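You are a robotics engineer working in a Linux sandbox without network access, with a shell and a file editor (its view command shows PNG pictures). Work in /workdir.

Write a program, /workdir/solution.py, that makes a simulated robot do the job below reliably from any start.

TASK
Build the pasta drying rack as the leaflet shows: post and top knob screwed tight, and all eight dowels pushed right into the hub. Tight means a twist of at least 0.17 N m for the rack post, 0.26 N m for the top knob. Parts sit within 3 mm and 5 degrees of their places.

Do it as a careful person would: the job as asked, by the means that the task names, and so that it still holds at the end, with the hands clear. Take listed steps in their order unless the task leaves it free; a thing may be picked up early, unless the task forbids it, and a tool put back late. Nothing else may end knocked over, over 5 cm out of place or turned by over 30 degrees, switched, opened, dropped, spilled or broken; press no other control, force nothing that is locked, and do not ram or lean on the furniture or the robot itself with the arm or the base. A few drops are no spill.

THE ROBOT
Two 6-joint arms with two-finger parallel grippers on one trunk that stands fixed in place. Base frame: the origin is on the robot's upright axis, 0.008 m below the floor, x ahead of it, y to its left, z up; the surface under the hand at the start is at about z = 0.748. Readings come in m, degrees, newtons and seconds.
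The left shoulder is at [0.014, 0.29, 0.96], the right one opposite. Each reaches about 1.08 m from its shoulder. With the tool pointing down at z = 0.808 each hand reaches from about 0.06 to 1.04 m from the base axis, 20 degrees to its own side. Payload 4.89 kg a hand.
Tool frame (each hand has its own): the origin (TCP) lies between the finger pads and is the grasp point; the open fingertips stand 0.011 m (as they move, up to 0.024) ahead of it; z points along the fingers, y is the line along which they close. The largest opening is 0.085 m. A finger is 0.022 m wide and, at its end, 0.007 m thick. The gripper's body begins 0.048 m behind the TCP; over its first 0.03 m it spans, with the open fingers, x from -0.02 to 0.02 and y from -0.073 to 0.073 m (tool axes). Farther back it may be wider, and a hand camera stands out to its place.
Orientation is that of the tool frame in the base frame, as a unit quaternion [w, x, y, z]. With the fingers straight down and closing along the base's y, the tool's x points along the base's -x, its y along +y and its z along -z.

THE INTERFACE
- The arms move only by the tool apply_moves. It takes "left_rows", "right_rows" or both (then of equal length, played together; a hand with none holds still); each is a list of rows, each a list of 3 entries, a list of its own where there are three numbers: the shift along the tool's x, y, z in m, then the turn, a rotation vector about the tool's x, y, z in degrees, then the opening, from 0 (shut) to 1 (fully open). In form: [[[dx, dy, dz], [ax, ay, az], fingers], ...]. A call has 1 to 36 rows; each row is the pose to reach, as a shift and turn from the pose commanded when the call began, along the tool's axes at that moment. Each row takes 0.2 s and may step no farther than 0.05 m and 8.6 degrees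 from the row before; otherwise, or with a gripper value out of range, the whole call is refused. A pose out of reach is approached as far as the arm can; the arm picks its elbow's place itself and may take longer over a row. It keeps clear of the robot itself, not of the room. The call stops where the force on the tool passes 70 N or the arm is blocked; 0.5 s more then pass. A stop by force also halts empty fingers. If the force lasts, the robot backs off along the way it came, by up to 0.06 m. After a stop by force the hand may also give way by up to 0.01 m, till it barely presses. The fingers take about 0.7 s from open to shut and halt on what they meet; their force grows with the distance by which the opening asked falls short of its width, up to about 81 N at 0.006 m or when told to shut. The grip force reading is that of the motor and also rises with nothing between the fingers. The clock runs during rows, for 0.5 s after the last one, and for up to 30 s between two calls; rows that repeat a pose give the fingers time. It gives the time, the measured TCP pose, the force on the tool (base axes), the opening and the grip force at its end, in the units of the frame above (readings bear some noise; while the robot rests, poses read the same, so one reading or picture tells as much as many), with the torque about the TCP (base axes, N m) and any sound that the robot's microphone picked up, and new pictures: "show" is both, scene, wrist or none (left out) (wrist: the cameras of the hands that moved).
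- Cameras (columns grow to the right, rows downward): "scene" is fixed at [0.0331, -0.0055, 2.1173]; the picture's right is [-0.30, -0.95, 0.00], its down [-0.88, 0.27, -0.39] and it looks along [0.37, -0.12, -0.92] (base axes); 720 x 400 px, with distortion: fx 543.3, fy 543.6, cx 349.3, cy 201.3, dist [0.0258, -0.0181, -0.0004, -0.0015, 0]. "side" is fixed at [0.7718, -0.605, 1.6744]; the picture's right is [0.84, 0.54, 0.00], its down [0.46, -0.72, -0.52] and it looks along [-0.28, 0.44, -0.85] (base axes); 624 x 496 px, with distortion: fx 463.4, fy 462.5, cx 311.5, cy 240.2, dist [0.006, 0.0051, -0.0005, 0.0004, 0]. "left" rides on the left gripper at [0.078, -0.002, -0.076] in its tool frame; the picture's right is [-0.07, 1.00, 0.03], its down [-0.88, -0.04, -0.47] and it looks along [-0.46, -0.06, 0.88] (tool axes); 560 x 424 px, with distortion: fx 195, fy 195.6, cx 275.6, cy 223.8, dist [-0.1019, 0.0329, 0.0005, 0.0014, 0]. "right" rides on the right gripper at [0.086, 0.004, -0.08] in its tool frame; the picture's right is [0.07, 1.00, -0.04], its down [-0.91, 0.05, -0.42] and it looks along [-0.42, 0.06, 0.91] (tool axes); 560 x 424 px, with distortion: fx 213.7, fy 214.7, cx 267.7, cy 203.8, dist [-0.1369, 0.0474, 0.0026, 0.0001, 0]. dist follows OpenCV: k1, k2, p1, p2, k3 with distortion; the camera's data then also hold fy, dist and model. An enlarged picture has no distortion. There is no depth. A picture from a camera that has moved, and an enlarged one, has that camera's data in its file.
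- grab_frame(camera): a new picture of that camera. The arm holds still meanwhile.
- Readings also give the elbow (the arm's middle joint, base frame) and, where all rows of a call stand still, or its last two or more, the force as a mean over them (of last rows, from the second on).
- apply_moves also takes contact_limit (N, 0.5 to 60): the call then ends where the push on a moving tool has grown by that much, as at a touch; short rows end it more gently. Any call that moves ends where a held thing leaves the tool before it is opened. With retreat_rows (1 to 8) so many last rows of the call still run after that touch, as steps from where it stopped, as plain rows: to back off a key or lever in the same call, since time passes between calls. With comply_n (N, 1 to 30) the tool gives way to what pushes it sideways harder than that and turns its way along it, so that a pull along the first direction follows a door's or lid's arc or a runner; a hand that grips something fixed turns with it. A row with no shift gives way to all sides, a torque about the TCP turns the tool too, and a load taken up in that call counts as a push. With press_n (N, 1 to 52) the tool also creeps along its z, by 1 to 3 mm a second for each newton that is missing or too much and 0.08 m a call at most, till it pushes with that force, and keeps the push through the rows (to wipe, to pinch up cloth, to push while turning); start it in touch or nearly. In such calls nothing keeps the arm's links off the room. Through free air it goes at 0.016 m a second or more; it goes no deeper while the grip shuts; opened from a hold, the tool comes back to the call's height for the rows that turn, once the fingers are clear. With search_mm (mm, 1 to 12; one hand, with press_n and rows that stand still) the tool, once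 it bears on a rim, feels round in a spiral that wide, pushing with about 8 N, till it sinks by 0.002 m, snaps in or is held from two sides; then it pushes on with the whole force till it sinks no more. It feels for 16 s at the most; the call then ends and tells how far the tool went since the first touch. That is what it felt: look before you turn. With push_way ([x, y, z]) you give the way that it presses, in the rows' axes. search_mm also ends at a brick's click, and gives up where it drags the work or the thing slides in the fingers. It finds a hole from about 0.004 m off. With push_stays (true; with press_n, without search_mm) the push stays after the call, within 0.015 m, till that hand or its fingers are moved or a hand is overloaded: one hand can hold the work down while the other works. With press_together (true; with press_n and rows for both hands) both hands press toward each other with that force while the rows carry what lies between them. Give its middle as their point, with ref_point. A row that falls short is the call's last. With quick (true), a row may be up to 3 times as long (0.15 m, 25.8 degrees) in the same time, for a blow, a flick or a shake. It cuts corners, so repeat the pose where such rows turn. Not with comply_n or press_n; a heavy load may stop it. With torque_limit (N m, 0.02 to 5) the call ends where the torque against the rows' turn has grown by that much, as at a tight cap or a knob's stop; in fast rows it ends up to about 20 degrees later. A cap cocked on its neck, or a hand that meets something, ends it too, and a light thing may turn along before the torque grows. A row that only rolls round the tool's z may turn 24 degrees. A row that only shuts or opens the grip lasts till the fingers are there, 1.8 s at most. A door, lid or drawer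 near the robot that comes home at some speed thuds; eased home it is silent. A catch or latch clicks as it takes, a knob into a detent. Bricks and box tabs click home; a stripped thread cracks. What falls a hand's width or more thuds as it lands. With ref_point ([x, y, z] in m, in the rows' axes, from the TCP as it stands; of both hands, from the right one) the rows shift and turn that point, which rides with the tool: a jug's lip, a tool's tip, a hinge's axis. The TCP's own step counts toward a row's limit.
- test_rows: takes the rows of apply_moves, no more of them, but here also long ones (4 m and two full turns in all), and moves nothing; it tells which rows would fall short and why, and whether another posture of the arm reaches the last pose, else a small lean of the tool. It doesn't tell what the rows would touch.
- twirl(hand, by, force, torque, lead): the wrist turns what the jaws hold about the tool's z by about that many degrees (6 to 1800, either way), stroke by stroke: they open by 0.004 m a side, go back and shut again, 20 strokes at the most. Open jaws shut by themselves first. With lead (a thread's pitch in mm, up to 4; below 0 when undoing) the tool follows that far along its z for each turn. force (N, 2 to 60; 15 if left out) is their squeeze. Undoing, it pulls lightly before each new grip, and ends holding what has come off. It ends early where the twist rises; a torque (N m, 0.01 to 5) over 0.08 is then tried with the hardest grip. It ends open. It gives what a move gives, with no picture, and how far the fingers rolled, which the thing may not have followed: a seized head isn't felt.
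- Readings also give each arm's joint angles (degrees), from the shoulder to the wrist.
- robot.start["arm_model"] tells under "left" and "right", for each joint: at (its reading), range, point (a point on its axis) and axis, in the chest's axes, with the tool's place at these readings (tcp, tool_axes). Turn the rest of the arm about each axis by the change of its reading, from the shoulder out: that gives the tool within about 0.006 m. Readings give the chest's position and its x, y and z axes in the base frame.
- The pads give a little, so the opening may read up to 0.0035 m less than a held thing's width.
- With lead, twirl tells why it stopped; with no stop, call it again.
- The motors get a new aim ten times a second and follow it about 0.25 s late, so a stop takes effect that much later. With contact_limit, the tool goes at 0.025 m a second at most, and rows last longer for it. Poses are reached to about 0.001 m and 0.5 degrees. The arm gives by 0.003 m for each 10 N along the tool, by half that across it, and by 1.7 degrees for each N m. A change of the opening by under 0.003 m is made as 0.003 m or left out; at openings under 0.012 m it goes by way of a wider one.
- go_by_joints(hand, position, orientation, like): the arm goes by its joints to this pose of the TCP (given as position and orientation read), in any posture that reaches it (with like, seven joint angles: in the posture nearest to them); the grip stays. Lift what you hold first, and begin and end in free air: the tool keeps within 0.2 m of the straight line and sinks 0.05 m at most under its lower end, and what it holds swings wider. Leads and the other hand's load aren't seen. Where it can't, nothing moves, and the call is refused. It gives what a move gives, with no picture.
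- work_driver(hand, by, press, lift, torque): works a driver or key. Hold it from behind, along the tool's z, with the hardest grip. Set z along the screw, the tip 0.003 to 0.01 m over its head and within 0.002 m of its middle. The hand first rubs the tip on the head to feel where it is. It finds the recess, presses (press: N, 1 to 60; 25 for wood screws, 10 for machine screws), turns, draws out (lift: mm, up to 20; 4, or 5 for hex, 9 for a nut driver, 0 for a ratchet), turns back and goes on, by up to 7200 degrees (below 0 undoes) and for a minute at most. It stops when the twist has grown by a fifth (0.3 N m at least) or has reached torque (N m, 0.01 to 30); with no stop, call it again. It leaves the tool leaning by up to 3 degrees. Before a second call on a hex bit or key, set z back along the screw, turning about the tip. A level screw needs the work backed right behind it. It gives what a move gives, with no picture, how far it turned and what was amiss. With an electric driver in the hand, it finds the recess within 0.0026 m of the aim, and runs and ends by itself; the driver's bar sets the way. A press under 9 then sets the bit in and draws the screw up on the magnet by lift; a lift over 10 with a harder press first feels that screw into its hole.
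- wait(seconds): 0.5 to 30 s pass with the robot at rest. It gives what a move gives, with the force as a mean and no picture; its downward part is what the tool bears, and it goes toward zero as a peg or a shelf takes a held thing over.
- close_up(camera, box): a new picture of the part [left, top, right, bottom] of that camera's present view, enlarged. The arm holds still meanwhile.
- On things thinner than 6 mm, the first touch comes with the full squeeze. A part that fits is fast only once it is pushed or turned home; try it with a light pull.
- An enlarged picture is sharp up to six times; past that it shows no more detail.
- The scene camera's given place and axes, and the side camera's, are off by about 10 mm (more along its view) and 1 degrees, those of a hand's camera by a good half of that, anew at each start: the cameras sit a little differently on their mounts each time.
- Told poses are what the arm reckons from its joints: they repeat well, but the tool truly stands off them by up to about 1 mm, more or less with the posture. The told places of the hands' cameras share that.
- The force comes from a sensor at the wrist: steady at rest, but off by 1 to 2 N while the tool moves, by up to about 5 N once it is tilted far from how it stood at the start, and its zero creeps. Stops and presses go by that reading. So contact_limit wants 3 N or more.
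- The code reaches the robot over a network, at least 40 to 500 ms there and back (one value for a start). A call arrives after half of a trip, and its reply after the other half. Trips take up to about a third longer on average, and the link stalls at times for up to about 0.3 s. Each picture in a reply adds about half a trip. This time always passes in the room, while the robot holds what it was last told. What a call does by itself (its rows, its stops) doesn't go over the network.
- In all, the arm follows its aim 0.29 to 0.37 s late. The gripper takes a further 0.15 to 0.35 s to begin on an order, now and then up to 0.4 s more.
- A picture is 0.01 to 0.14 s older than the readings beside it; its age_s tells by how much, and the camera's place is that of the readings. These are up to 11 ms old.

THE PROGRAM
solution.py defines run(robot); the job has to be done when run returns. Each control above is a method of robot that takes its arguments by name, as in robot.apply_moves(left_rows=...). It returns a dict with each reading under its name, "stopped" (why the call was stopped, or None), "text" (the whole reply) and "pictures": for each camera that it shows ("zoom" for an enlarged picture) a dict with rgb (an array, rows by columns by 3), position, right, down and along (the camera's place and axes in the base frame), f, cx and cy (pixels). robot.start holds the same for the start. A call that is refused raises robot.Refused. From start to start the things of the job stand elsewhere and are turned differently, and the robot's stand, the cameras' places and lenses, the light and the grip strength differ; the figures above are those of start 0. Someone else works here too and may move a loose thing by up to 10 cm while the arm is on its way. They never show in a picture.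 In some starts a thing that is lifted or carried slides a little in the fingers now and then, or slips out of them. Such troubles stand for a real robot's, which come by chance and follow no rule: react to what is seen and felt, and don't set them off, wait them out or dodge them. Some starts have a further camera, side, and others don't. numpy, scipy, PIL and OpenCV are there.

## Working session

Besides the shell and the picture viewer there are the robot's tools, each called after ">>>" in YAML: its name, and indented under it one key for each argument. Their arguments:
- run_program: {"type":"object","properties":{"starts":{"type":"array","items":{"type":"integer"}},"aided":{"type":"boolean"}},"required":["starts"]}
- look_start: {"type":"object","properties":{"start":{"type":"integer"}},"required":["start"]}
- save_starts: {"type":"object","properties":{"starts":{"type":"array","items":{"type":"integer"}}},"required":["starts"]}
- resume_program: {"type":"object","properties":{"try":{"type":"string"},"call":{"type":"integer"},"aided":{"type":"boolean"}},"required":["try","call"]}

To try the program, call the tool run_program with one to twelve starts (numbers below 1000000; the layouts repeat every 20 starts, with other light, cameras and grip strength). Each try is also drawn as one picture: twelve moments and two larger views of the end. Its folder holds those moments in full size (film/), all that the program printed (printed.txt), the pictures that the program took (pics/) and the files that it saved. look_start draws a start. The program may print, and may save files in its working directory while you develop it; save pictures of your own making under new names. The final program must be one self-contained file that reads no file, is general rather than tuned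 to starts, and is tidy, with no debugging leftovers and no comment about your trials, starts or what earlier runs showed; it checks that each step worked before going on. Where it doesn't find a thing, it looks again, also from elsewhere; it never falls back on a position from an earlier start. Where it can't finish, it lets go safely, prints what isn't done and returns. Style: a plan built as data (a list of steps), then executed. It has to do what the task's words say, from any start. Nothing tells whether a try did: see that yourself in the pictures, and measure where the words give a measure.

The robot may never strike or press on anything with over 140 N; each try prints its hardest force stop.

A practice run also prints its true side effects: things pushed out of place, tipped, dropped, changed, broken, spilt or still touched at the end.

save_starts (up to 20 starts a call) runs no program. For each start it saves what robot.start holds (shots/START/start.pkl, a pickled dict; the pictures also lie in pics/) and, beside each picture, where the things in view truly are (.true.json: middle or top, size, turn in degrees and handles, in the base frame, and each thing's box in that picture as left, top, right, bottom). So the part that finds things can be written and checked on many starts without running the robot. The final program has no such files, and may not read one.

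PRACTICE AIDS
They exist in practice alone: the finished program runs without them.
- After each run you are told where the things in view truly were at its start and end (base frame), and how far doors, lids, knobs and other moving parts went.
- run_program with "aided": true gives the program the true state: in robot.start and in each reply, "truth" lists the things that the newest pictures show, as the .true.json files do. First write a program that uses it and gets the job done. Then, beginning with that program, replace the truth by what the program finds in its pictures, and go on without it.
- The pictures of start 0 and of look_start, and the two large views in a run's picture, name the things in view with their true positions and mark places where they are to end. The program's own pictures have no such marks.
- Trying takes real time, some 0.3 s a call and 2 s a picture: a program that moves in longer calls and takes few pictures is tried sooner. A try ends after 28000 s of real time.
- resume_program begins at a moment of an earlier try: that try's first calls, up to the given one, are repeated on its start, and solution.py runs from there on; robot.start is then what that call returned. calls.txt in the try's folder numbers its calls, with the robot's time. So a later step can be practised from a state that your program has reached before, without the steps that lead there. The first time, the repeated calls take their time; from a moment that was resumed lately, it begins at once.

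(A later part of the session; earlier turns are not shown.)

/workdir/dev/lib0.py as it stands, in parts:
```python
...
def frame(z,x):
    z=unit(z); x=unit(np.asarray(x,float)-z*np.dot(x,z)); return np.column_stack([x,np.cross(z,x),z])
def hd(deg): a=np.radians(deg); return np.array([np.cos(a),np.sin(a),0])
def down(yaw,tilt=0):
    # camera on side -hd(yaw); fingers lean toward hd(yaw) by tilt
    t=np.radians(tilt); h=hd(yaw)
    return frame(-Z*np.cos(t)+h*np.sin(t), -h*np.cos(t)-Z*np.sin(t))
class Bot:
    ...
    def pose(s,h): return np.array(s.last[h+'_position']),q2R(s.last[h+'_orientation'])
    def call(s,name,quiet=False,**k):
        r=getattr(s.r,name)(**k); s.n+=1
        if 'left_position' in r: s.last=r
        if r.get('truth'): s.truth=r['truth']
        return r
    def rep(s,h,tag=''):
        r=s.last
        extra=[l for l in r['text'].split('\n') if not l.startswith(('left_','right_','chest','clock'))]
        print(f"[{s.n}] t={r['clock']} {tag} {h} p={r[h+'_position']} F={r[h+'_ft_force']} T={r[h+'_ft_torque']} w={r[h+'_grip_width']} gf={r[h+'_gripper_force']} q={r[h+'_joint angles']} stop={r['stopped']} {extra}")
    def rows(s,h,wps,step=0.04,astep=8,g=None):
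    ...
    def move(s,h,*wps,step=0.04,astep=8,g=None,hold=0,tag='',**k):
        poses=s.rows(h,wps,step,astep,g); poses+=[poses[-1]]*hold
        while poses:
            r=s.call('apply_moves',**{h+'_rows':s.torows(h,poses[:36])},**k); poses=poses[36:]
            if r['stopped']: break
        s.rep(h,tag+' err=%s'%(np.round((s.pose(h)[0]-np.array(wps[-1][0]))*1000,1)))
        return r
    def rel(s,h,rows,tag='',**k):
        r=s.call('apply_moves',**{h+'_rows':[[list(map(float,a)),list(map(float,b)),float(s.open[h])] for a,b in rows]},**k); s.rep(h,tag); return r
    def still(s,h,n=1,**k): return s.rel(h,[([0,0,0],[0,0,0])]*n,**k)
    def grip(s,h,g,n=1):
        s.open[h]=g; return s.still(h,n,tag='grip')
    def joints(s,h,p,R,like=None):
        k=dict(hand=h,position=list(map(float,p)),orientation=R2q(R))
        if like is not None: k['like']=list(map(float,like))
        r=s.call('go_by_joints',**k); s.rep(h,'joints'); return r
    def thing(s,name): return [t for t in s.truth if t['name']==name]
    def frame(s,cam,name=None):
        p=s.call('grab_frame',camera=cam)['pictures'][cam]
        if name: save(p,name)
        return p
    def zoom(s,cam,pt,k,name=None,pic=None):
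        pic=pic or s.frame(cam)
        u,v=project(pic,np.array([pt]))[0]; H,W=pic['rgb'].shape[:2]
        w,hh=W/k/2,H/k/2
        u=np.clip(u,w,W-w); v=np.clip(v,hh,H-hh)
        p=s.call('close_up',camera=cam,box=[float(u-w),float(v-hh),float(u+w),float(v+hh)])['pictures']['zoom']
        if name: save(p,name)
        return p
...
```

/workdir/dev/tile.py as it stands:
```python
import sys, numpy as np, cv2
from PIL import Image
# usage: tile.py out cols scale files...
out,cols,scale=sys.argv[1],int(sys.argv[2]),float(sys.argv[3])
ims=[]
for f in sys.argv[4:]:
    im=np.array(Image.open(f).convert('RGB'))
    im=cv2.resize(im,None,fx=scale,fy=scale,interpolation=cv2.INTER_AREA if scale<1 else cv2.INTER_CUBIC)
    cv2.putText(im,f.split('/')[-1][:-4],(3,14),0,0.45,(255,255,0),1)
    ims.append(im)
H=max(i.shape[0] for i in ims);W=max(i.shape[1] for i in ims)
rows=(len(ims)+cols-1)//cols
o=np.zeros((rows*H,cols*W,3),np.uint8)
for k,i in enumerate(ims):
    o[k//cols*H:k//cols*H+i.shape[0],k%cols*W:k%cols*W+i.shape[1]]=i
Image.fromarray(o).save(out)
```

View /workdir/viz/t.png

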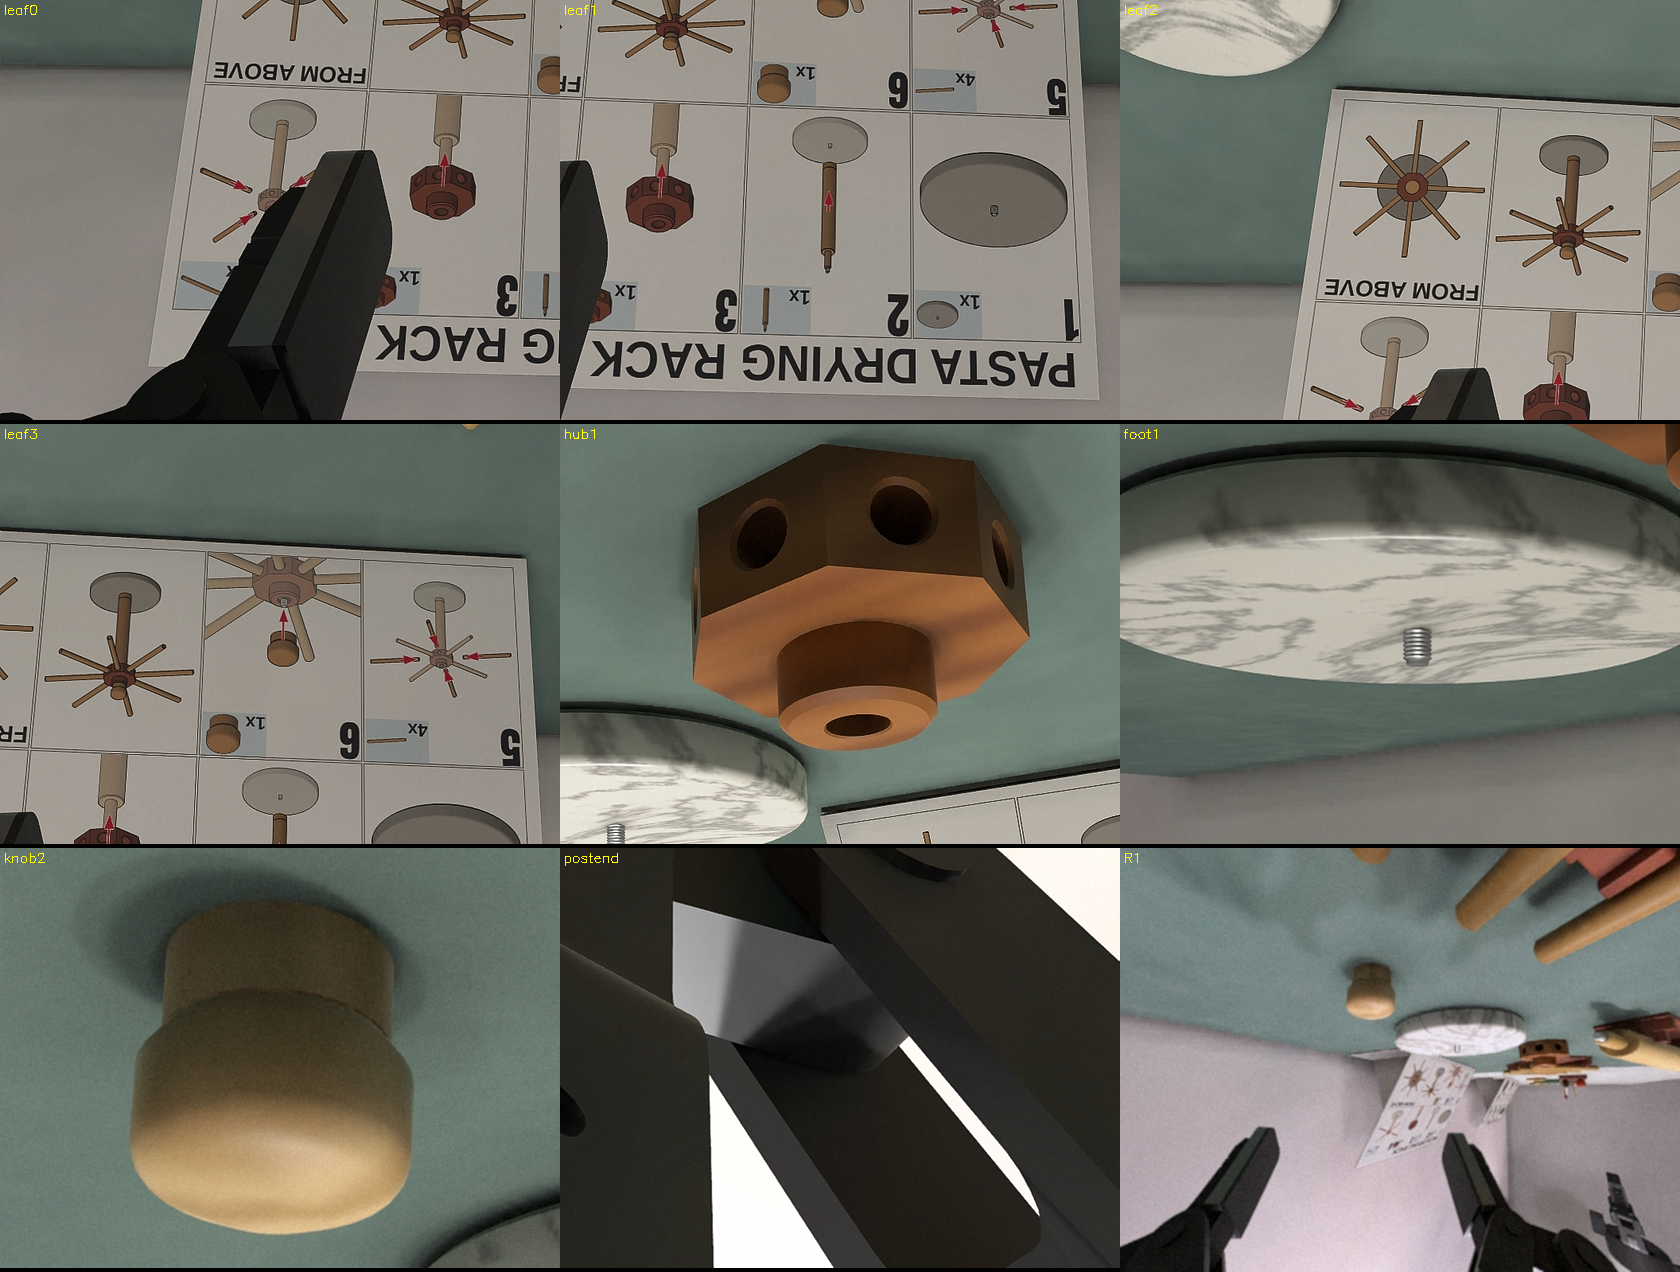

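View /workdir/viz/t2.png

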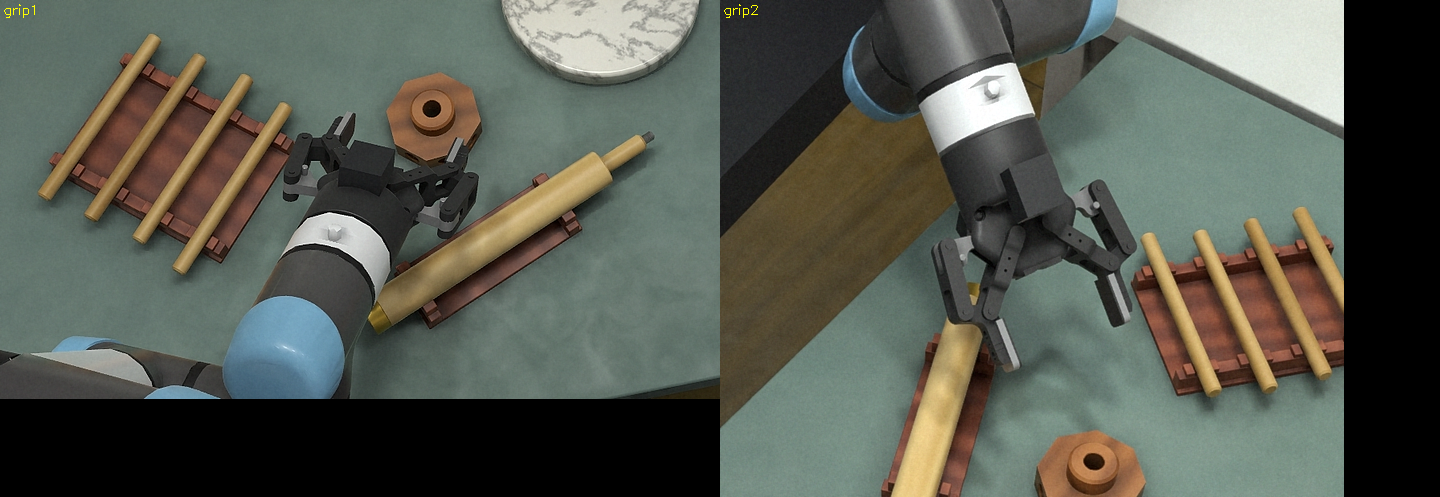

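```bash
cd /workdir && cat > dev/kin0.py <<'E'
def ik(h,p,R,flip=1):
    M=np.diag([1,-1. if h=='left' else 1,1]); p=M@p; x=M@R[:,0]; z=M@R[:,2]
    W=p-0.242*z-np.array([0.06,-0.42,0.96]); rho=np.hypot(*W[:2])
    q1=np.arctan2(W[1],W[0])-np.arcsin(0.134/rho)
    u=np.array([np.cos(q1),np.sin(q1),0]); n=np.cross(Z,u)
    q6=flip*np.arccos(z@n); d=(z-n*np.cos(q6))/np.sin(q6); th=np.arctan2(-d@u,-d[2]); w=u*np.cos(th)-Z*np.sin(th)
    a,b=(W-0.1*w)@u,(W-0.1*w)[2]; c=(a*a+b*b-0.425**2-0.392**2)/(2*0.425*0.392)
    if abs(c)>1: return None
    q4=np.arccos(c); q2=np.arctan2(a,b)-np.arctan2(0.392*np.sin(q4),0.425+0.392*c)
    q5=(q2+q4-th+np.radians(76))%(2*np.pi)-np.radians(76); q7=np.arctan2(np.cross(-w,x)@z,-w@x)
    return np.degrees([q1,q2,0,q4,q5,q6,q7])
E
cat > dev/e2.py <<'E'
def show(b,*names):
    b.frame('scene')
    for t in b.truth:
        if t['name'] in names: print('   ',{k:v for k,v in t.items() if k not in('box','size')})
def run(robot):
    b=Bot(robot); t0=time.time()
    ft=b.thing('marble foot')[0]; foot=np.array(ft['centre']); pt=b.thing('rack post')[0]; post=np.array(pt['centre']); L=pt['size'][2]
    a=hd(pt['yaw']+90); a*=np.sign(a[1]); h='right'; phi=35
    z=-Z*np.cos(np.radians(phi))+a*np.sin(np.radians(phi)); R=frame(z,a)
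    g=post+a*0.02; p=g-0.004*z
    print(ik(h,p,R))
    b.open[h]=0.7
    b.joints(h,p+0.12*Z,R,like=ik(h,p+0.12*Z,R))
    b.move(h,(p-0.05*z,R),(p,R),step=0.02,show='wrist')
    b.grip(h,0); show(b,'rack post')
    b.move(h,(p+0.25*Z,R),show='wrist',hold=2); show(b,'rack post')
    R2=down(35,90-phi); off=R.T@(post+a*L/2-p)
    top=np.array([foot[0],foot[1],ft['foot_top_z'][1]])
    p2=top-R2@off
    print(ik(h,p2,R2))
    b.joints(h,p2+0.12*Z,R2,like=ik(h,p2+0.12*Z,R2)); show(b,'rack post')
    b.move(h,(p2+0.03*Z,R2),hold=2); pic=b.frame(h,'P0'); b.zoom(h,top+0.015*Z,4,'P1',pic)
    b.move(h,(p2+0.004*Z,R2),hold=3); show(b,'rack post')
    b.move(h,(p2-0.014*Z,R2),step=0.001,contact_limit=6); b.still(h,3); show(b,'rack post','marble foot')
    b.zoom(h,top,4,'P2'); b.zoom('side',top,6,'P3')
    b.still(h,5,press_n=10,push_way=(R2.T@-Z).tolist());show(b,'rack post','marble foot')
    b.grip(h,0.45); show(b,'rack post')
    b.grip(h,0.7); b.call('wait',seconds=2); show(b,'rack post'); b.zoom('side',top,6,'P4')
    print(time.time()-t0)
E
cat dev/lib0.py dev/kin0.py dev/e2.py > solution.py
```

```text
(no output)
```

>>> run_program:
  starts: [0]
  aided: true

```text
start 0: the program ran to its end; ended at 31 s after 29 calls; force stops 0; side effects: the hand isn't clear of rack post; picture: runs/005_start0/film.png
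truly, at the start (base frame, m): marble foot middle [0.659, -0.197, 0.765], turned 9.0 degrees; rack hub middle [0.574, -0.019, 0.77], turned -90.0 degrees; drying dowel middle [0.656, 0.264, 0.774], turned -134.0 degrees; drying dowel middle [0.626, 0.228, 0.774], turned -134.0 degrees; drying dowel middle [0.595, 0.192, 0.774], turned -134.0 degrees; drying dowel middle [0.558, 0.164, 0.774], turned -134.0 degrees; drying dowel middle [0.439, -0.394, 0.774], turned -71.0 degrees; drying dowel middle [0.458, -0.438, 0.774], turned -71.0 degrees; drying dowel middle [0.466, -0.483, 0.774], turned -71.0 degrees; drying dowel middle [0.484, -0.526, 0.774], turned -71.0 degrees; rack post middle [0.455, -0.06, 0.784], turned 18.0 degrees; top knob middle [0.634, -0.382, 0.766], turned 11.0 degrees; dowel cradle middle [0.462, -0.46, 0.76], turned -71.0 degrees; dowel cradle middle [0.609, 0.211, 0.76], turned -134.0 degrees; tumbler middle [0.577, -0.676, 0.794], turned 122.0 degrees; balsamic bottle middle [0.73, -0.597, 0.824], turned 98.0 degrees
truly, at the end (base frame, m): marble foot middle [0.659, -0.198, 0.765], turned 9.0 degrees; rack hub middle [0.574, -0.019, 0.77], turned -90.0 degrees; drying dowel middle [0.656, 0.264, 0.774], turned -134.0 degrees; drying dowel middle [0.626, 0.228, 0.774], turned -134.0 degrees; drying dowel middle [0.595, 0.192, 0.774], turned -134.0 degrees; drying dowel middle [0.558, 0.164, 0.774], turned -134.0 degrees; drying dowel middle [0.439, -0.394, 0.774], turned -71.0 degrees; drying dowel middle [0.458, -0.438, 0.774], turned -71.0 degrees; drying dowel middle [0.466, -0.483, 0.774], turned -71.0 degrees; drying dowel middle [0.484, -0.526, 0.774], turned -71.0 degrees; rack post middle [0.659, -0.198, 0.922], turned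 42.0 degrees; top knob middle [0.634, -0.382, 0.766], turned 11.0 degrees; dowel cradle middle [0.609, 0.211, 0.76], turned -134.0 degrees; post cradle middle [0.448, -0.034, 0.764], turned 18.0 degrees; leaflet middle [0.901, 0.043, 0.882], turned -98.0 degrees; dowel cradle middle [0.462, -0.46, 0.76], turned -71.0 degrees
8] F=[0.5, -1.0, -1.7] T=[0.03, 0.04, 0.07] w=0.032 gf=80.8 q=[-3.6, 27.6, 0.0, 127.8, 203.2, 59.0, -24.9] stop=None ["right joints allow a turn about the tool's z of: [200.0, -150.0]"]
    {'name': 'rack post', 'centre': [0.659, -0.197, 0.932], 'yaw': 42.0, 'tilt': 0, 'foot_top_z': [0.787, 1.078]}
[14] t=20.3  err=[-0.3  0.1  8. ] right p=[0.656, -0.1988, 0.9048] F=[0.2, -0.9, -0.2] T=[-0.08, 0.02, 0.11] w=0.032 gf=81.0 q=[-3.6, 29.2, 0.0, 127.9, 204.9, 59.1, -25.0] stop=stopped in row 12 (right hand): the force on the tool changed by as much as was asked; the commanded pose now lies on the row's line, as far along as the tool got ["right joints allow a turn about the tool's z of: [200.0, -150.0]", "stopped in row 12 (right hand): the force on the tool changed by as much as was asked; the commanded pose now lies on the row's line, as far along as the tool got"]
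[15] t=21.6  right p=[0.656, -0.1988, 0.9048] F=[0.1, -0.6, 0.5] T=[-0.1, 0.0, 0.06] w=0.032 gf=80.9 q=[-3.6, 29.2, 0.0, 127.9, 204.9, 59.2, -25.0] stop=None ["right joints allow a turn about the tool's z of: [200.0, -150.0]"]
    {'name': 'marble foot', 'centre': [0.659, -0.198, 0.765], 'yaw': 9.0, 'tilt': 0, 'foot_top_z': [0.748, 0.783]}
    {'name': 'rack post', 'centre': [0.659, -0.198, 0.922], 'yaw': 42.0, 'tilt': 0, 'foot_top_z': [0.777, 1.068]}
[21] t=24.4  right p=[0.656, -0.1988, 0.9048] F=[0.8, -0.6, 7.8] T=[-0.06, 0.13, 0.09] w=0.032 gf=80.5 q=[-3.6, 29.2, 0.0, 127.9, 204.9, 59.1, -25.0] stop=None ["right joints allow a turn about the tool's z of: [200.0, -150.0]"]
    {'name': 'marble foot', 'centre': [0.659, -0.198, 0.765], 'yaw': 9.0, 'tilt': 0, 'foot_top_z': [0.748, 0.783]}
    {'name': 'rack post', 'centre': [0.659, -0.198, 0.922], 'yaw': 42.0, 'tilt': 0, 'foot_top_z': [0.777, 1.068]}
[23] t=26.7 grip right p=[0.656, -0.1988, 0.9048] F=[0.5, -1.3, 0.2] T=[0.07, 0.02, 0.11] w=0.0384 gf=0.0 q=[-3.6, 29.2, 0.0, 127.9, 204.9, 59.1, -25.0] stop=None ["right joints allow a turn about the tool's z of: [200.0, -150.0]"]
    {'name': 'rack post', 'centre': [0.659, -0.198, 0.922], 'yaw': 42.0, 'tilt': 0, 'foot_top_z': [0.777, 1.068]}
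[25] t=28.3 grip right p=[0.656, -0.1987, 0.9048] F=[0.3, -1.1, 0.4] T=[0.05, 0.02, 0.09] w=0.0596 gf=0.2 q=[-3.6, 29.2, 0.0, 127.9, 204.9, 59.1, -25.0] stop=None ["right joints allow a turn about the tool's z of: [200.0, -150.0]"]
    {'name': 'rack post', 'centre': [0.659, -0.198, 0.922], 'yaw': 42.0, 'tilt': 0, 'foot_top_z': [0.777, 1.068]}
30.015697240829468
```

```bash
cd /workdir; sed -i "s/if not l.startswith(('left_','right_','chest','clock'))\]/if not l.startswith(('left_','right_','chest','clock','left joints','right joints','stopped in'))]/; s/stop={r\['stopped'\]} {extra}/{(r['stopped'] or '')[:150]} {extra or ''}/" dev/lib0.py; cd runs/005_start0; cut -c1-170 printed.txt | head -14; python3 ../../dev/tile.py /workdir/viz/t.png 3 0.8 pics/002_right.png P0.png P1.png P2.png P3.png P4.png
```

```text
[ 13.8734  27.4208   0.     124.7639 149.3002  55.1039  84.9666]
[1] t=3.1 joints right p=[0.4492, -0.0433, 0.9072] F=[0.7, -0.5, 0.8] T=[0.01, 0.05, 0.03] w=0.0852 gf=0.1 q=[14.0, 12.2, 0.0, 120.3, 129.6, 55.3, 85.3] stop=None []
[2] t=5.4  err=[ 0.2  0.5 -0.5] right p=[0.4497, -0.0427, 0.7868] F=[0.1, -0.3, 0.7] T=[-0.02, -0.02, 0.0] w=0.0592 gf=0.1 q=[13.8, 27.6, 0.0, 124.6, 149.0, 54.8, 84.3] s
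[3] t=6.9 grip right p=[0.4499, -0.0428, 0.7869] F=[0.6, -0.3, 0.6] T=[0.04, 0.0, 0.01] w=0.032 gf=80.9 q=[13.8, 27.6, 0.0, 124.6, 149.0, 54.8, 84.3] stop=None ["right jo
    {'name': 'rack post', 'centre': [0.456, -0.06, 0.784], 'yaw': 18.0, 'tilt': 90, 'foot_top_z': [0.766, 0.801]}
[5] t=9.5  err=[-0.5  0.4  0.1] right p=[0.449, -0.0428, 1.0374] F=[-0.2, -0.1, -1.9] T=[0.01, -0.03, -0.04] w=0.032 gf=80.8 q=[14.0, 1.8, 0.0, 109.8, 108.9, 55.2, 85.0] 
    {'name': 'rack post', 'centre': [0.455, -0.06, 1.034], 'yaw': 13.0, 'tilt': 90, 'foot_top_z': [1.016, 1.053]}
[ -3.5392  28.3764   0.     127.8877 204.4293  59.3114 -24.5549]
[7] t=13.0 joints right p=[0.6563, -0.1991, 1.0313] F=[0.1, -0.7, -2.3] T=[0.04, -0.01, 0.01] w=0.032 gf=80.6 q=[-3.6, 11.6, 0.0, 124.0, 183.7, 59.3, -24.4] stop=None []
    {'name': 'rack post', 'centre': [0.659, -0.198, 1.049], 'yaw': 42.0, 'tilt': 0, 'foot_top_z': [0.903, 1.194]}
[9] t=14.8  err=[ 0.4 -0.1 -0.8] right p=[0.6567, -0.199, 0.94] F=[0.3, -1.0, -1.7] T=[0.01, 0.04, 0.06] w=0.032 gf=80.6 q=[-3.5, 24.0, 0.0, 127.5, 200.1, 59.6, -24.5] st
[12] t=16.9  err=[-0.   0.6  0. ] right p=[0.6563, -0.1983, 0.9148] F=[0.5, -1.0, -1.7] T=[0.03, 0.04, 0.07] w=0.032 gf=80.8 q=[-3.6, 27.6, 0.0, 127.8, 203.2, 59.0, -24.9
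    {'name': 'rack post', 'centre': [0.659, -0.197, 0.932], 'yaw': 42.0, 'tilt': 0, 'foot_top_z': [0.787, 1.078]}
[14] t=20.3  err=[-0.3  0.1  8. ] right p=[0.656, -0.1988, 0.9048] F=[0.2, -0.9, -0.2] T=[-0.08, 0.02, 0.11] w=0.032 gf=81.0 q=[-3.6, 29.2, 0.0, 127.9, 204.9, 59.1, -25.0
```

View /workdir/viz/t.png

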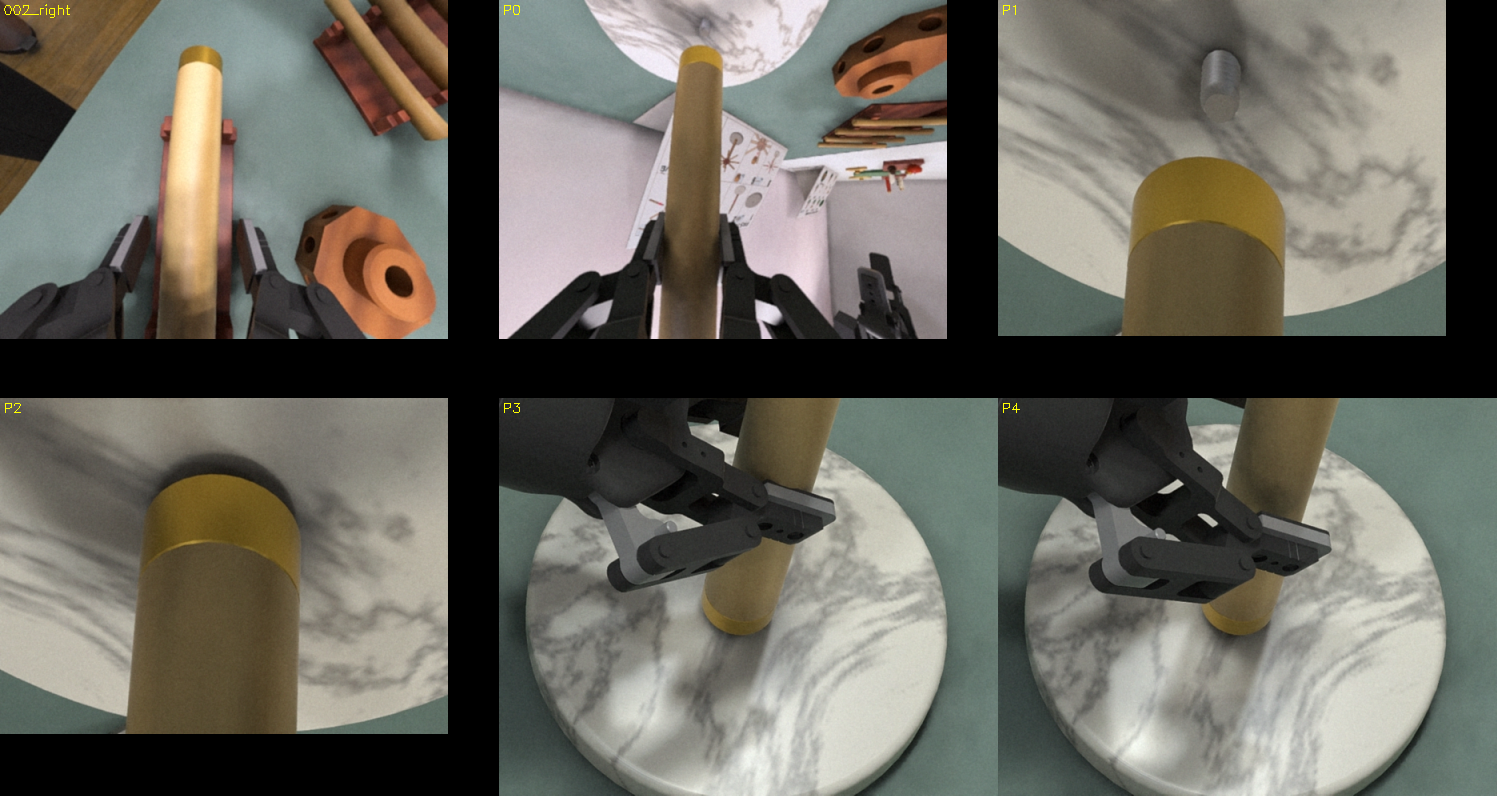

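```bash
cd /workdir && cat >> dev/kin0.py <<'E'
def show(b,*names):
    b.frame('side')
    for t in b.truth:
        if t['name'] in names: print('   ',{k:v for k,v in t.items() if k not in('box','size')})
def J(b,h,p,R): 
    p=np.array(p,float); return b.joints(h,p,R,like=ik(h,p,R))
E
cat > dev/e3.py <<'E'
def run(robot):
    b=Bot(robot); t0=time.time(); h='right'
    p,R=b.pose(h)
    b.move(h,(p-0.08*R[:,2],R),(p-0.08*R[:,2]+0.2*Z,R))
    R=down(10); top=np.array([0.659,-0.198,1.068])
    b.move(h,(top+0.05*Z,R),hold=2,show='wrist',g=0.5)
    b.move(h,(top-0.022*Z,R),hold=2,show='wrist')
    for i in range(4):
        r=b.call('twirl',hand=h,by=[360,1800,720,720][i],force=20,torque=0.25,lead=1.25); b.rep(h,'twirl'); print(time.time()-t0)
        show(b,'rack post','marble foot')
        if i and 'twist' in r['text']: break
    print(r['text'])
    b.move(h,(top+0.06*Z,R),g=0.6)
    b.move(h,([0.55,-0.45,1.1],R))
    h='left'; hub=np.array([0.574,-0.019,0.791]); R=down(0)
    b.move(h,(hub+0.08*Z,R),g=0.7,hold=2); b.move(h,(hub+0.011*Z,R),hold=2,show='wrist'); b.grip(h,0); b.frame(h,'H0')
    b.move(h,(hub+0.34*Z,R)); 
    b.move(h,(top+0.065*Z,R),hold=3,show='wrist'); b.move(h,(top+0.055*Z,R),hold=3); show(b,'rack hub','rack post')
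    b.move(h,(top-0.02*Z,R),step=0.004,contact_limit=8);show(b,'rack hub','rack post')
    b.still(h,3)
    b.rel(h,[([0,0,0],[0,0,a]) for a in range(5,46,5)]); show(b,'rack hub','rack post','marble foot')
    b.rel(h,[([0,0,0],[0,0,-a]) for a in range(5,46,5)]); show(b,'rack hub','rack post','marble foot')
    print(time.time()-t0)
E
cat dev/lib0.py dev/kin0.py dev/e3.py > solution.py
```

```text
(no output)
```

>>> resume_program:
  try: "005_start0"
  call: 26
  aided: true

```text
start 0: the program ran to its end; ended at 163 s after 24 calls; force stops 0; side effects: rack hub is still touched; picture: runs/006_start0/film.png
truly, at the start (base frame, m): marble foot middle [0.659, -0.197, 0.765], turned 9.0 degrees; rack hub middle [0.574, -0.019, 0.77], turned -90.0 degrees; drying dowel middle [0.656, 0.264, 0.774], turned -134.0 degrees; drying dowel middle [0.626, 0.228, 0.774], turned -134.0 degrees; drying dowel middle [0.595, 0.192, 0.774], turned -134.0 degrees; drying dowel middle [0.558, 0.164, 0.774], turned -134.0 degrees; drying dowel middle [0.439, -0.394, 0.774], turned -71.0 degrees; drying dowel middle [0.458, -0.438, 0.774], turned -71.0 degrees; drying dowel middle [0.466, -0.483, 0.774], turned -71.0 degrees; drying dowel middle [0.484, -0.526, 0.774], turned -71.0 degrees; rack post middle [0.455, -0.06, 0.784], turned 18.0 degrees; top knob middle [0.634, -0.382, 0.766], turned 11.0 degrees; dowel cradle middle [0.462, -0.46, 0.76], turned -71.0 degrees; dowel cradle middle [0.609, 0.211, 0.76], turned -134.0 degrees; tumbler middle [0.577, -0.676, 0.794], turned 122.0 degrees; balsamic bottle middle [0.73, -0.597, 0.824], turned 98.0 degrees
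truly, at the end (base frame, m): marble foot middle [0.659, -0.197, 0.765], turned -1.0 degrees; rack hub middle [0.643, -0.166, 1.084], turned -90.0 degrees; drying dowel middle [0.656, 0.264, 0.774], turned -134.0 degrees; drying dowel middle [0.626, 0.228, 0.774], turned -134.0 degrees; drying dowel middle [0.595, 0.192, 0.774], turned -134.0 degrees; drying dowel middle [0.558, 0.164, 0.774], turned -134.0 degrees; drying dowel middle [0.439, -0.394, 0.774], turned -71.0 degrees; drying dowel middle [0.458, -0.438, 0.774], turned -71.0 degrees; drying dowel middle [0.466, -0.483, 0.774], turned -71.0 degrees; drying dowel middle [0.484, -0.526, 0.774], turned -71.0 degrees; rack post middle [0.659, -0.197, 0.917], turned -172.0 degrees; top knob middle [0.634, -0.382, 0.766], turned 11.0 degrees; dowel cradle middle [0.462, -0.46, 0.76], turned -71.0 degrees; balsamic bottle middle [0.73, -0.597, 0.824], turned 98.0 degrees; tumbler middle [0.577, -0.676, 0.794], turned 122.0 degrees; post cradle middle [0.448, -0.034, 0.764], turned 18.0 degrees
5, 0.02] w=0.0388 gf=78.8 q=[35.4, 59.0, 0.0, 1.0, 60.4, 90.0, 35.4]  ['left hand out of reach, approached as far as the arm can: row 4 (row 4: joint 3 at its end (1 is at the shoulder); short by 0.007 m and 0.0 degrees)']
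[16] t=154.2  err=[-20.   40.7   8.5] left p=[0.639, -0.1573, 1.1315] F=[-0.3, 0.3, -0.5] T=[-0.06, -0.05, 0.0] w=0.0388 gf=78.5 q=[35.5, 59.0, 0.0, 1.3, 60.8, 90.1, 35.5]  ['left hand out of reach, approached as far as the arm can: row 1 (row 1: joint 3 at its end (1 is at the shoulder); short by 0.022 m and 0.0 degrees)']
    {'name': 'rack hub', 'centre': [0.639, -0.158, 1.099], 'yaw': -90.0, 'tilt': 0, 'foot_top_z': [1.077, 1.121]}
    {'name': 'rack post', 'centre': [0.659, -0.197, 0.917], 'yaw': -172.0, 'tilt': 0, 'foot_top_z': [0.772, 1.063]}
[18] t=156.5  err=[-15.3  31.8  68.8] left p=[0.6437, -0.1662, 1.1168] F=[-1.0, -0.2, 0.9] T=[-0.09, -0.07, -0.01] w=0.0388 gf=77.8 q=[35.8, 59.6, 0.0, 2.7, 62.9, 90.0, 35.8] stopped in row 7 (left hand): the force on the tool changed by as much as was asked; the commanded pose now lies on the row's line, as far along as th 
    {'name': 'rack hub', 'centre': [0.644, -0.167, 1.084], 'yaw': -90.0, 'tilt': 1, 'foot_top_z': [1.062, 1.107]}
    {'name': 'rack post', 'centre': [0.659, -0.197, 0.917], 'yaw': -172.0, 'tilt': 0, 'foot_top_z': [0.772, 1.063]}
[20] t=157.9  left p=[0.6431, -0.1658, 1.1168] F=[0.1, 0.2, 2.8] T=[-0.12, -0.17, 0.02] w=0.0388 gf=77.9 q=[35.7, 60.1, 0.0, 1.6, 62.2, 89.8, 35.8]  
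[21] t=160.6  left p=[0.6433, -0.1652, 1.1168] F=[-0.5, 0.8, 3.0] T=[-0.05, -0.11, 0.02] w=0.0388 gf=78.5 q=[35.8, 58.4, 0.0, 5.1, 64.2, 90.2, -9.5]  
    {'name': 'marble foot', 'centre': [0.659, -0.197, 0.765], 'yaw': -1.0, 'tilt': 0, 'foot_top_z': [0.748, 0.783]}
    {'name': 'rack hub', 'centre': [0.644, -0.166, 1.084], 'yaw': -135.0, 'tilt': 1, 'foot_top_z': [1.062, 1.107]}
    {'name': 'rack post', 'centre': [0.659, -0.197, 0.917], 'yaw': -172.0, 'tilt': 0, 'foot_top_z': [0.772, 1.063]}
[23] t=163.3  left p=[0.6429, -0.1654, 1.1167] F=[-1.8, -0.5, 3.3] T=[-0.11, -0.04, -0.05] w=0.0388 gf=78.0 q=[35.7, 58.2, 0.0, 5.6, 64.4, 89.8, 35.5]  
    {'name': 'marble foot', 'centre': [0.659, -0.197, 0.765], 'yaw': -1.0, 'tilt': 0, 'foot_top_z': [0.748, 0.783]}
    {'name': 'rack hub', 'centre': [0.643, -0.166, 1.084], 'yaw': -90.0, 'tilt': 1, 'foot_top_z': [1.062, 1.107]}
    {'name': 'rack post', 'centre': [0.659, -0.197, 0.917], 'yaw': -172.0, 'tilt': 0, 'foot_top_z': [0.772, 1.063]}
79.8514883518219
```

```bash
cd /workdir; d=$(ls -d runs/* | tail -1); grep -v '^left_\|^right_\|^chest' $d/printed.txt | cut -c1-420
```

```text
[1] t=33.2  err=[-0.8 -0.2 -4. ] right p=[0.602, -0.237, 1.1468] F=[0.2, -0.7, 0.3] T=[0.01, 0.02, 0.04] w=0.0596 gf=0.0 q=[-9.9, -8.7, 0.0, 123.6, 160.1, 54.8, -29.7]  
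[2] t=35.9  err=[-0.4 -0.2  0.4] right p=[0.6586, -0.1982, 1.1184] F=[-0.3, -0.4, -0.1] T=[0.04, -0.05, 0.02] w=0.0424 gf=0.1 q=[8.2, 17.9, 0.0, 72.8, 91.0, 90.0, -1.9]  
[3] t=37.4  err=[-0.3  0.2 -0.1] right p=[0.6587, -0.1978, 1.0459] F=[0.5, 0.1, 0.4] T=[-0.02, 0.05, 0.01] w=0.0424 gf=0.0 q=[8.2, 19.3, 0.0, 81.4, 100.4, 89.8, -1.9]  
[4] t=67.6 twirl right p=[0.6587, -0.197, 1.0447] F=[-0.2, -0.1, 0.0] T=[0.0, -0.01, 0.01] w=0.0228 gf=0.1 q=[8.3, 19.4, 0.0, 81.5, 100.5, 89.9, -1.6]  ['fingers rolled: 360.0', 'strokes: 4']
18.705849409103394
    {'name': 'marble foot', 'centre': [0.659, -0.198, 0.765], 'yaw': 9.0, 'tilt': 0, 'foot_top_z': [0.748, 0.783]}
    {'name': 'rack post', 'centre': [0.659, -0.198, 0.921], 'yaw': 42.0, 'tilt': 0, 'foot_top_z': [0.775, 1.066]}
[6] t=139.7 twirl right p=[0.6578, -0.1979, 1.0419] F=[0.3, -0.5, 0.2] T=[0.04, 0.05, 0.0] w=0.0228 gf=0.2 q=[8.3, 19.4, 0.0, 81.7, 100.6, 90.0, -19.4] the twist at the wrist rose to the torque asked for ['fingers rolled: 926.0', 'strokes: 8', 'stopped: the twist at the wrist rose to the torque asked for']
59.35727667808533
    {'name': 'marble foot', 'centre': [0.659, -0.197, 0.765], 'yaw': -1.0, 'tilt': 0, 'foot_top_z': [0.748, 0.783]}
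    {'name': 'rack post', 'centre': [0.659, -0.197, 0.917], 'yaw': -172.0, 'tilt': 0, 'foot_top_z': [0.772, 1.063]}
clock: 139.7
fingers rolled: 926.0
strokes: 8
stopped: the twist at the wrist rose to the torque asked for
[8] t=141.2  err=[-0.1 -0.2 -0.3] right p=[0.6589, -0.1982, 1.1277] F=[0.2, -0.3, -0.3] T=[0.02, 0.04, 0.0] w=0.0508 gf=0.1 q=[8.3, 18.1, 0.0, 71.0, 89.2, 90.1, -2.1]  
[9] t=143.2  err=[-0.4  0.6  0.1] right p=[0.5496, -0.4494, 1.1001] F=[0.7, 0.0, -0.1] T=[-0.03, 0.11, -0.01] w=0.0508 gf=0.1 q=[-19.5, -2.5, 0.0, 98.8, 96.4, 89.6, -29.6]  
[10] t=145.3  err=[-0.4 -0.1 -0.2] left p=[0.5736, -0.0191, 0.8708] F=[-0.5, 0.1, 0.2] T=[-0.01, -0.07, 0.02] w=0.0592 gf=0.1 q=[29.1, 32.5, 0.0, 89.1, 121.6, 90.0, 29.1]  
[11] t=146.8  err=[ 0.4 -0.1 -0.1] left p=[0.5744, -0.0191, 0.8019] F=[-0.2, 0.0, 0.1] T=[-0.02, -0.04, 0.01] w=0.0592 gf=0.1 q=[29.1, 38.0, 0.0, 91.8, 129.8, 90.0, 29.1]  
[12] t=148.9 grip left p=[0.5743, -0.0191, 0.8021] F=[-0.2, 0.0, 0.3] T=[-0.02, -0.07, 0.01] w=0.0388 gf=78.5 q=[29.1, 38.0, 0.0, 91.8, 129.8, 90.0, 29.1]  
[14] t=151.7  err=[-0.2  0.4 -0.3] left p=[0.5738, -0.0186, 1.1307] F=[-0.3, -0.1, -1.0] T=[0.01, -0.06, 0.0] w=0.0388 gf=77.6 q=[29.1, 23.8, 0.0, 62.7, 86.4, 90.0, 29.1]  
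[15] t=153.3  err=[-20.8  41.7   0.1] left p=[0.6382, -0.1563, 1.1331] F=[-0.4, -0.3, -0.4] T=[0.04, -0.05, 0.02] w=0.0388 gf=78.8 q=[35.4, 59.0, 0.0, 1.0, 60.4, 90.0, 35.4]  ['left hand out of reach, approached as far as the arm can: row 4 (row 4: joint 3 at its end (1 is at the shoulder); short by 0.007 m and 0.0 degrees)']
[16] t=154.2  err=[-20.   40.7   8.5] left p=[0.639, -0.1573, 1.1315] F=[-0.3, 0.3, -0.5] T=[-0.06, -0.05, 0.0] w=0.0388 gf=78.5 q=[35.5, 59.0, 0.0, 1.3, 60.8, 90.1, 35.5]  ['left hand out of reach, approached as far as the arm can: row 1 (row 1: joint 3 at its end (1 is at the shoulder); short by 0.022 m and 0.0 degrees)']
    {'name': 'rack hub', 'centre': [0.639, -0.158, 1.099], 'yaw': -90.0, 'tilt': 0, 'foot_top_z': [1.077, 1.121]}
    {'name': 'rack post', 'centre': [0.659, -0.197, 0.917], 'yaw': -172.0, 'tilt': 0, 'foot_top_z': [0.772, 1.063]}
[18] t=156.5  err=[-15.3  31.8  68.8] left p=[0.6437, -0.1662, 1.1168] F=[-1.0, -0.2, 0.9] T=[-0.09, -0.07, -0.01] w=0.0388 gf=77.8 q=[35.8, 59.6, 0.0, 2.7, 62.9, 90.0, 35.8] stopped in row 7 (left hand): the force on the tool changed by as much as was asked; the commanded pose now lies on the row's line, as far along as th 
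    {'name': 'rack hub', 'centre': [0.644, -0.167, 1.084], 'yaw': -90.0, 'tilt': 1, 'foot_top_z': [1.062, 1.107]}
    {'name': 'rack post', 'centre': [0.659, -0.197, 0.917], 'yaw': -172.0, 'tilt': 0, 'foot_top_z': [0.772, 1.063]}
[20] t=157.9  left p=[0.6431, -0.1658, 1.1168] F=[0.1, 0.2, 2.8] T=[-0.12, -0.17, 0.02] w=0.0388 gf=77.9 q=[35.7, 60.1, 0.0, 1.6, 62.2, 89.8, 35.8]  
[21] t=160.6  left p=[0.6433, -0.1652, 1.1168] F=[-0.5, 0.8, 3.0] T=[-0.05, -0.11, 0.02] w=0.0388 gf=78.5 q=[35.8, 58.4, 0.0, 5.1, 64.2, 90.2, -9.5]  
    {'name': 'marble foot', 'centre': [0.659, -0.197, 0.765], 'yaw': -1.0, 'tilt': 0, 'foot_top_z': [0.748, 0.783]}
    {'name': 'rack hub', 'centre': [0.644, -0.166, 1.084], 'yaw': -135.0, 'tilt': 1, 'foot_top_z': [1.062, 1.107]}
    {'name': 'rack post', 'centre': [0.659, -0.197, 0.917], 'yaw': -172.0, 'tilt': 0, 'foot_top_z': [0.772, 1.063]}
[23] t=163.3  left p=[0.6429, -0.1654, 1.1167] F=[-1.8, -0.5, 3.3] T=[-0.11, -0.04, -0.05] w=0.0388 gf=78.0 q=[35.7, 58.2, 0.0, 5.6, 64.4, 89.8, 35.5]  
    {'name': 'marble foot', 'centre': [0.659, -0.197, 0.765], 'yaw': -1.0, 'tilt': 0, 'foot_top_z': [0.748, 0.783]}
    {'name': 'rack hub', 'centre': [0.643, -0.166, 1.084], 'yaw': -90.0, 'tilt': 1, 'foot_top_z': [1.062, 1.107]}
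    {'name': 'rack post', 'centre': [0.659, -0.197, 0.917], 'yaw': -172.0, 'tilt': 0, 'foot_top_z': [0.772, 1.063]}
79.8514883518219
```

```bash
cd /workdir && sed -n '25,38p' runs/006_start0/calls.txt | cut -c1-100; cat > dev/e4.py <<'E'
def run(robot):
    b=Bot(robot); t0=time.time(); top=np.array([0.659,-0.197,1.063])
    b.move('left',([0.5,0.3,1.05],down(0)))
    h='right'; hub=np.array([0.574,-0.019,0.791]); R=down(0)
    b.move(h,([0.5,-0.2,1.15],R),(hub+0.3*Z,R),(hub+0.08*Z,R),g=0.7,hold=2); b.move(h,(hub+0.011*Z,R),hold=2); b.frame(h,'H0'); b.grip(h,0); b.frame(h,'H1')
    b.move(h,(hub+0.36*Z,R)); 
    b.move(h,(top+0.08*Z,R),hold=3);b.frame(h,'H2'); b.move(h,(top+0.06*Z,R),hold=3); show(b,'rack hub','rack post')
    b.move(h,(top-0.02*Z,R),step=0.004,contact_limit=8);show(b,'rack hub','rack post')
    b.still(h,3); b.frame(h,'H3')
    b.rel(h,[([0,0,0],[0,0,a]) for a in range(5,46,5)]); show(b,'rack hub','rack post','marble foot')
    b.rel(h,[([0,0,0],[0,0,-a]) for a in range(5,46,5)],torque_limit=0.12); show(b,'rack hub','rack post','marble foot')
    b.still(h,8,press_n=20); show(b,'rack hub')
    b.rel(h,[([0,0,0],[0,0,a]) for a in range(5,46,5)]); show(b,'rack hub','rack post','marble foot')
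    b.grip(h,0.7); b.frame(h,'H4');show(b,'rack hub')
    b.zoom('side',top,6,'H5')
    print(time.time()-t0); print('.'*1600)
E
cat dev/lib0.py dev/kin0.py dev/e4.py > solution.py
```

```text
25 28.3 s apply_moves
26 30.9 s wait
27 33.2 s apply_moves
28 35.9 s apply_moves
29 37.4 s apply_moves
30 67.6 s twirl
31 67.9 s grab_frame
32 139.7 s twirl
33 139.8 s grab_frame
34 141.2 s apply_moves
35 143.2 s apply_moves
36 145.3 s apply_moves
37 146.8 s apply_moves
38 148.9 s apply_moves
```

>>> resume_program:
  try: "006_start0"
  call: 35
  aided: true

```text
start 0: the program ran to its end; ended at 180 s after 28 calls; force stops 0; side effects: the hand isn't clear of rack hub; picture: runs/007_start0/film.png
truly, at the start (base frame, m): marble foot middle [0.659, -0.197, 0.765], turned 9.0 degrees; rack hub middle [0.574, -0.019, 0.77], turned -90.0 degrees; drying dowel middle [0.656, 0.264, 0.774], turned -134.0 degrees; drying dowel middle [0.626, 0.228, 0.774], turned -134.0 degrees; drying dowel middle [0.595, 0.192, 0.774], turned -134.0 degrees; drying dowel middle [0.558, 0.164, 0.774], turned -134.0 degrees; drying dowel middle [0.439, -0.394, 0.774], turned -71.0 degrees; drying dowel middle [0.458, -0.438, 0.774], turned -71.0 degrees; drying dowel middle [0.466, -0.483, 0.774], turned -71.0 degrees; drying dowel middle [0.484, -0.526, 0.774], turned -71.0 degrees; rack post middle [0.455, -0.06, 0.784], turned 18.0 degrees; top knob middle [0.634, -0.382, 0.766], turned 11.0 degrees; dowel cradle middle [0.462, -0.46, 0.76], turned -71.0 degrees; dowel cradle middle [0.609, 0.211, 0.76], turned -134.0 degrees; tumbler middle [0.577, -0.676, 0.794], turned 122.0 degrees; balsamic bottle middle [0.73, -0.597, 0.824], turned 98.0 degrees
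truly, at the end (base frame, m): marble foot middle [0.659, -0.197, 0.765], turned -1.0 degrees; rack hub middle [0.659, -0.198, 1.032], turned -135.0 degrees; drying dowel middle [0.656, 0.264, 0.774], turned -134.0 degrees; drying dowel middle [0.626, 0.228, 0.774], turned -134.0 degrees; drying dowel middle [0.595, 0.192, 0.774], turned -134.0 degrees; drying dowel middle [0.558, 0.164, 0.774], turned -134.0 degrees; drying dowel middle [0.439, -0.394, 0.774], turned -71.0 degrees; drying dowel middle [0.458, -0.438, 0.774], turned -71.0 degrees; drying dowel middle [0.466, -0.483, 0.774], turned -71.0 degrees; drying dowel middle [0.484, -0.526, 0.774], turned -71.0 degrees; rack post middle [0.659, -0.197, 0.917], turned -173.0 degrees; top knob middle [0.634, -0.382, 0.766], turned 11.0 degrees; dowel cradle middle [0.609, 0.211, 0.76], turned -134.0 degrees; post cradle middle [0.448, -0.034, 0.764], turned 18.0 degrees; leaflet middle [0.901, 0.043, 0.882], turned -98.0 degrees
    {'name': 'rack hub', 'centre': [0.659, -0.197, 1.032], 'yaw': -91.0, 'tilt': 0, 'foot_top_z': [1.01, 1.053]}
[22] t=177.3  right p=[0.6586, -0.1973, 1.0637] F=[-1.8, -0.8, 18.7] T=[-0.04, 0.17, 0.1] w=0.0388 gf=78.6 q=[8.3, 18.7, 0.0, 79.7, 98.6, 90.1, 53.3]  
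    {'name': 'marble foot', 'centre': [0.659, -0.197, 0.765], 'yaw': -1.0, 'tilt': 0, 'foot_top_z': [0.748, 0.783]}
    {'name': 'rack hub', 'centre': [0.659, -0.198, 1.032], 'yaw': -135.0, 'tilt': 0, 'foot_top_z': [1.01, 1.053]}
    {'name': 'rack post', 'centre': [0.659, -0.197, 0.917], 'yaw': -173.0, 'tilt': 0, 'foot_top_z': [0.772, 1.063]}
[24] t=179.2 grip right p=[0.6589, -0.1973, 1.0637] F=[0.5, -0.1, -0.3] T=[-0.01, 0.08, -0.01] w=0.0596 gf=0.1 q=[8.3, 18.7, 0.0, 79.7, 98.6, 90.1, 53.5]  
    {'name': 'rack hub', 'centre': [0.659, -0.198, 1.032], 'yaw': -135.0, 'tilt': 0, 'foot_top_z': [1.01, 1.053]}
32.84888505935669
................................................................................................................................................................................................................................................................................................................................................................................................................................................................................................................................................................................................................................................................................................................................................................................................................................................................................................................................................................................................................................................................................................................................................................................................................................................................................................................................................................................................................................................................................................................................................................................................................................................................
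```

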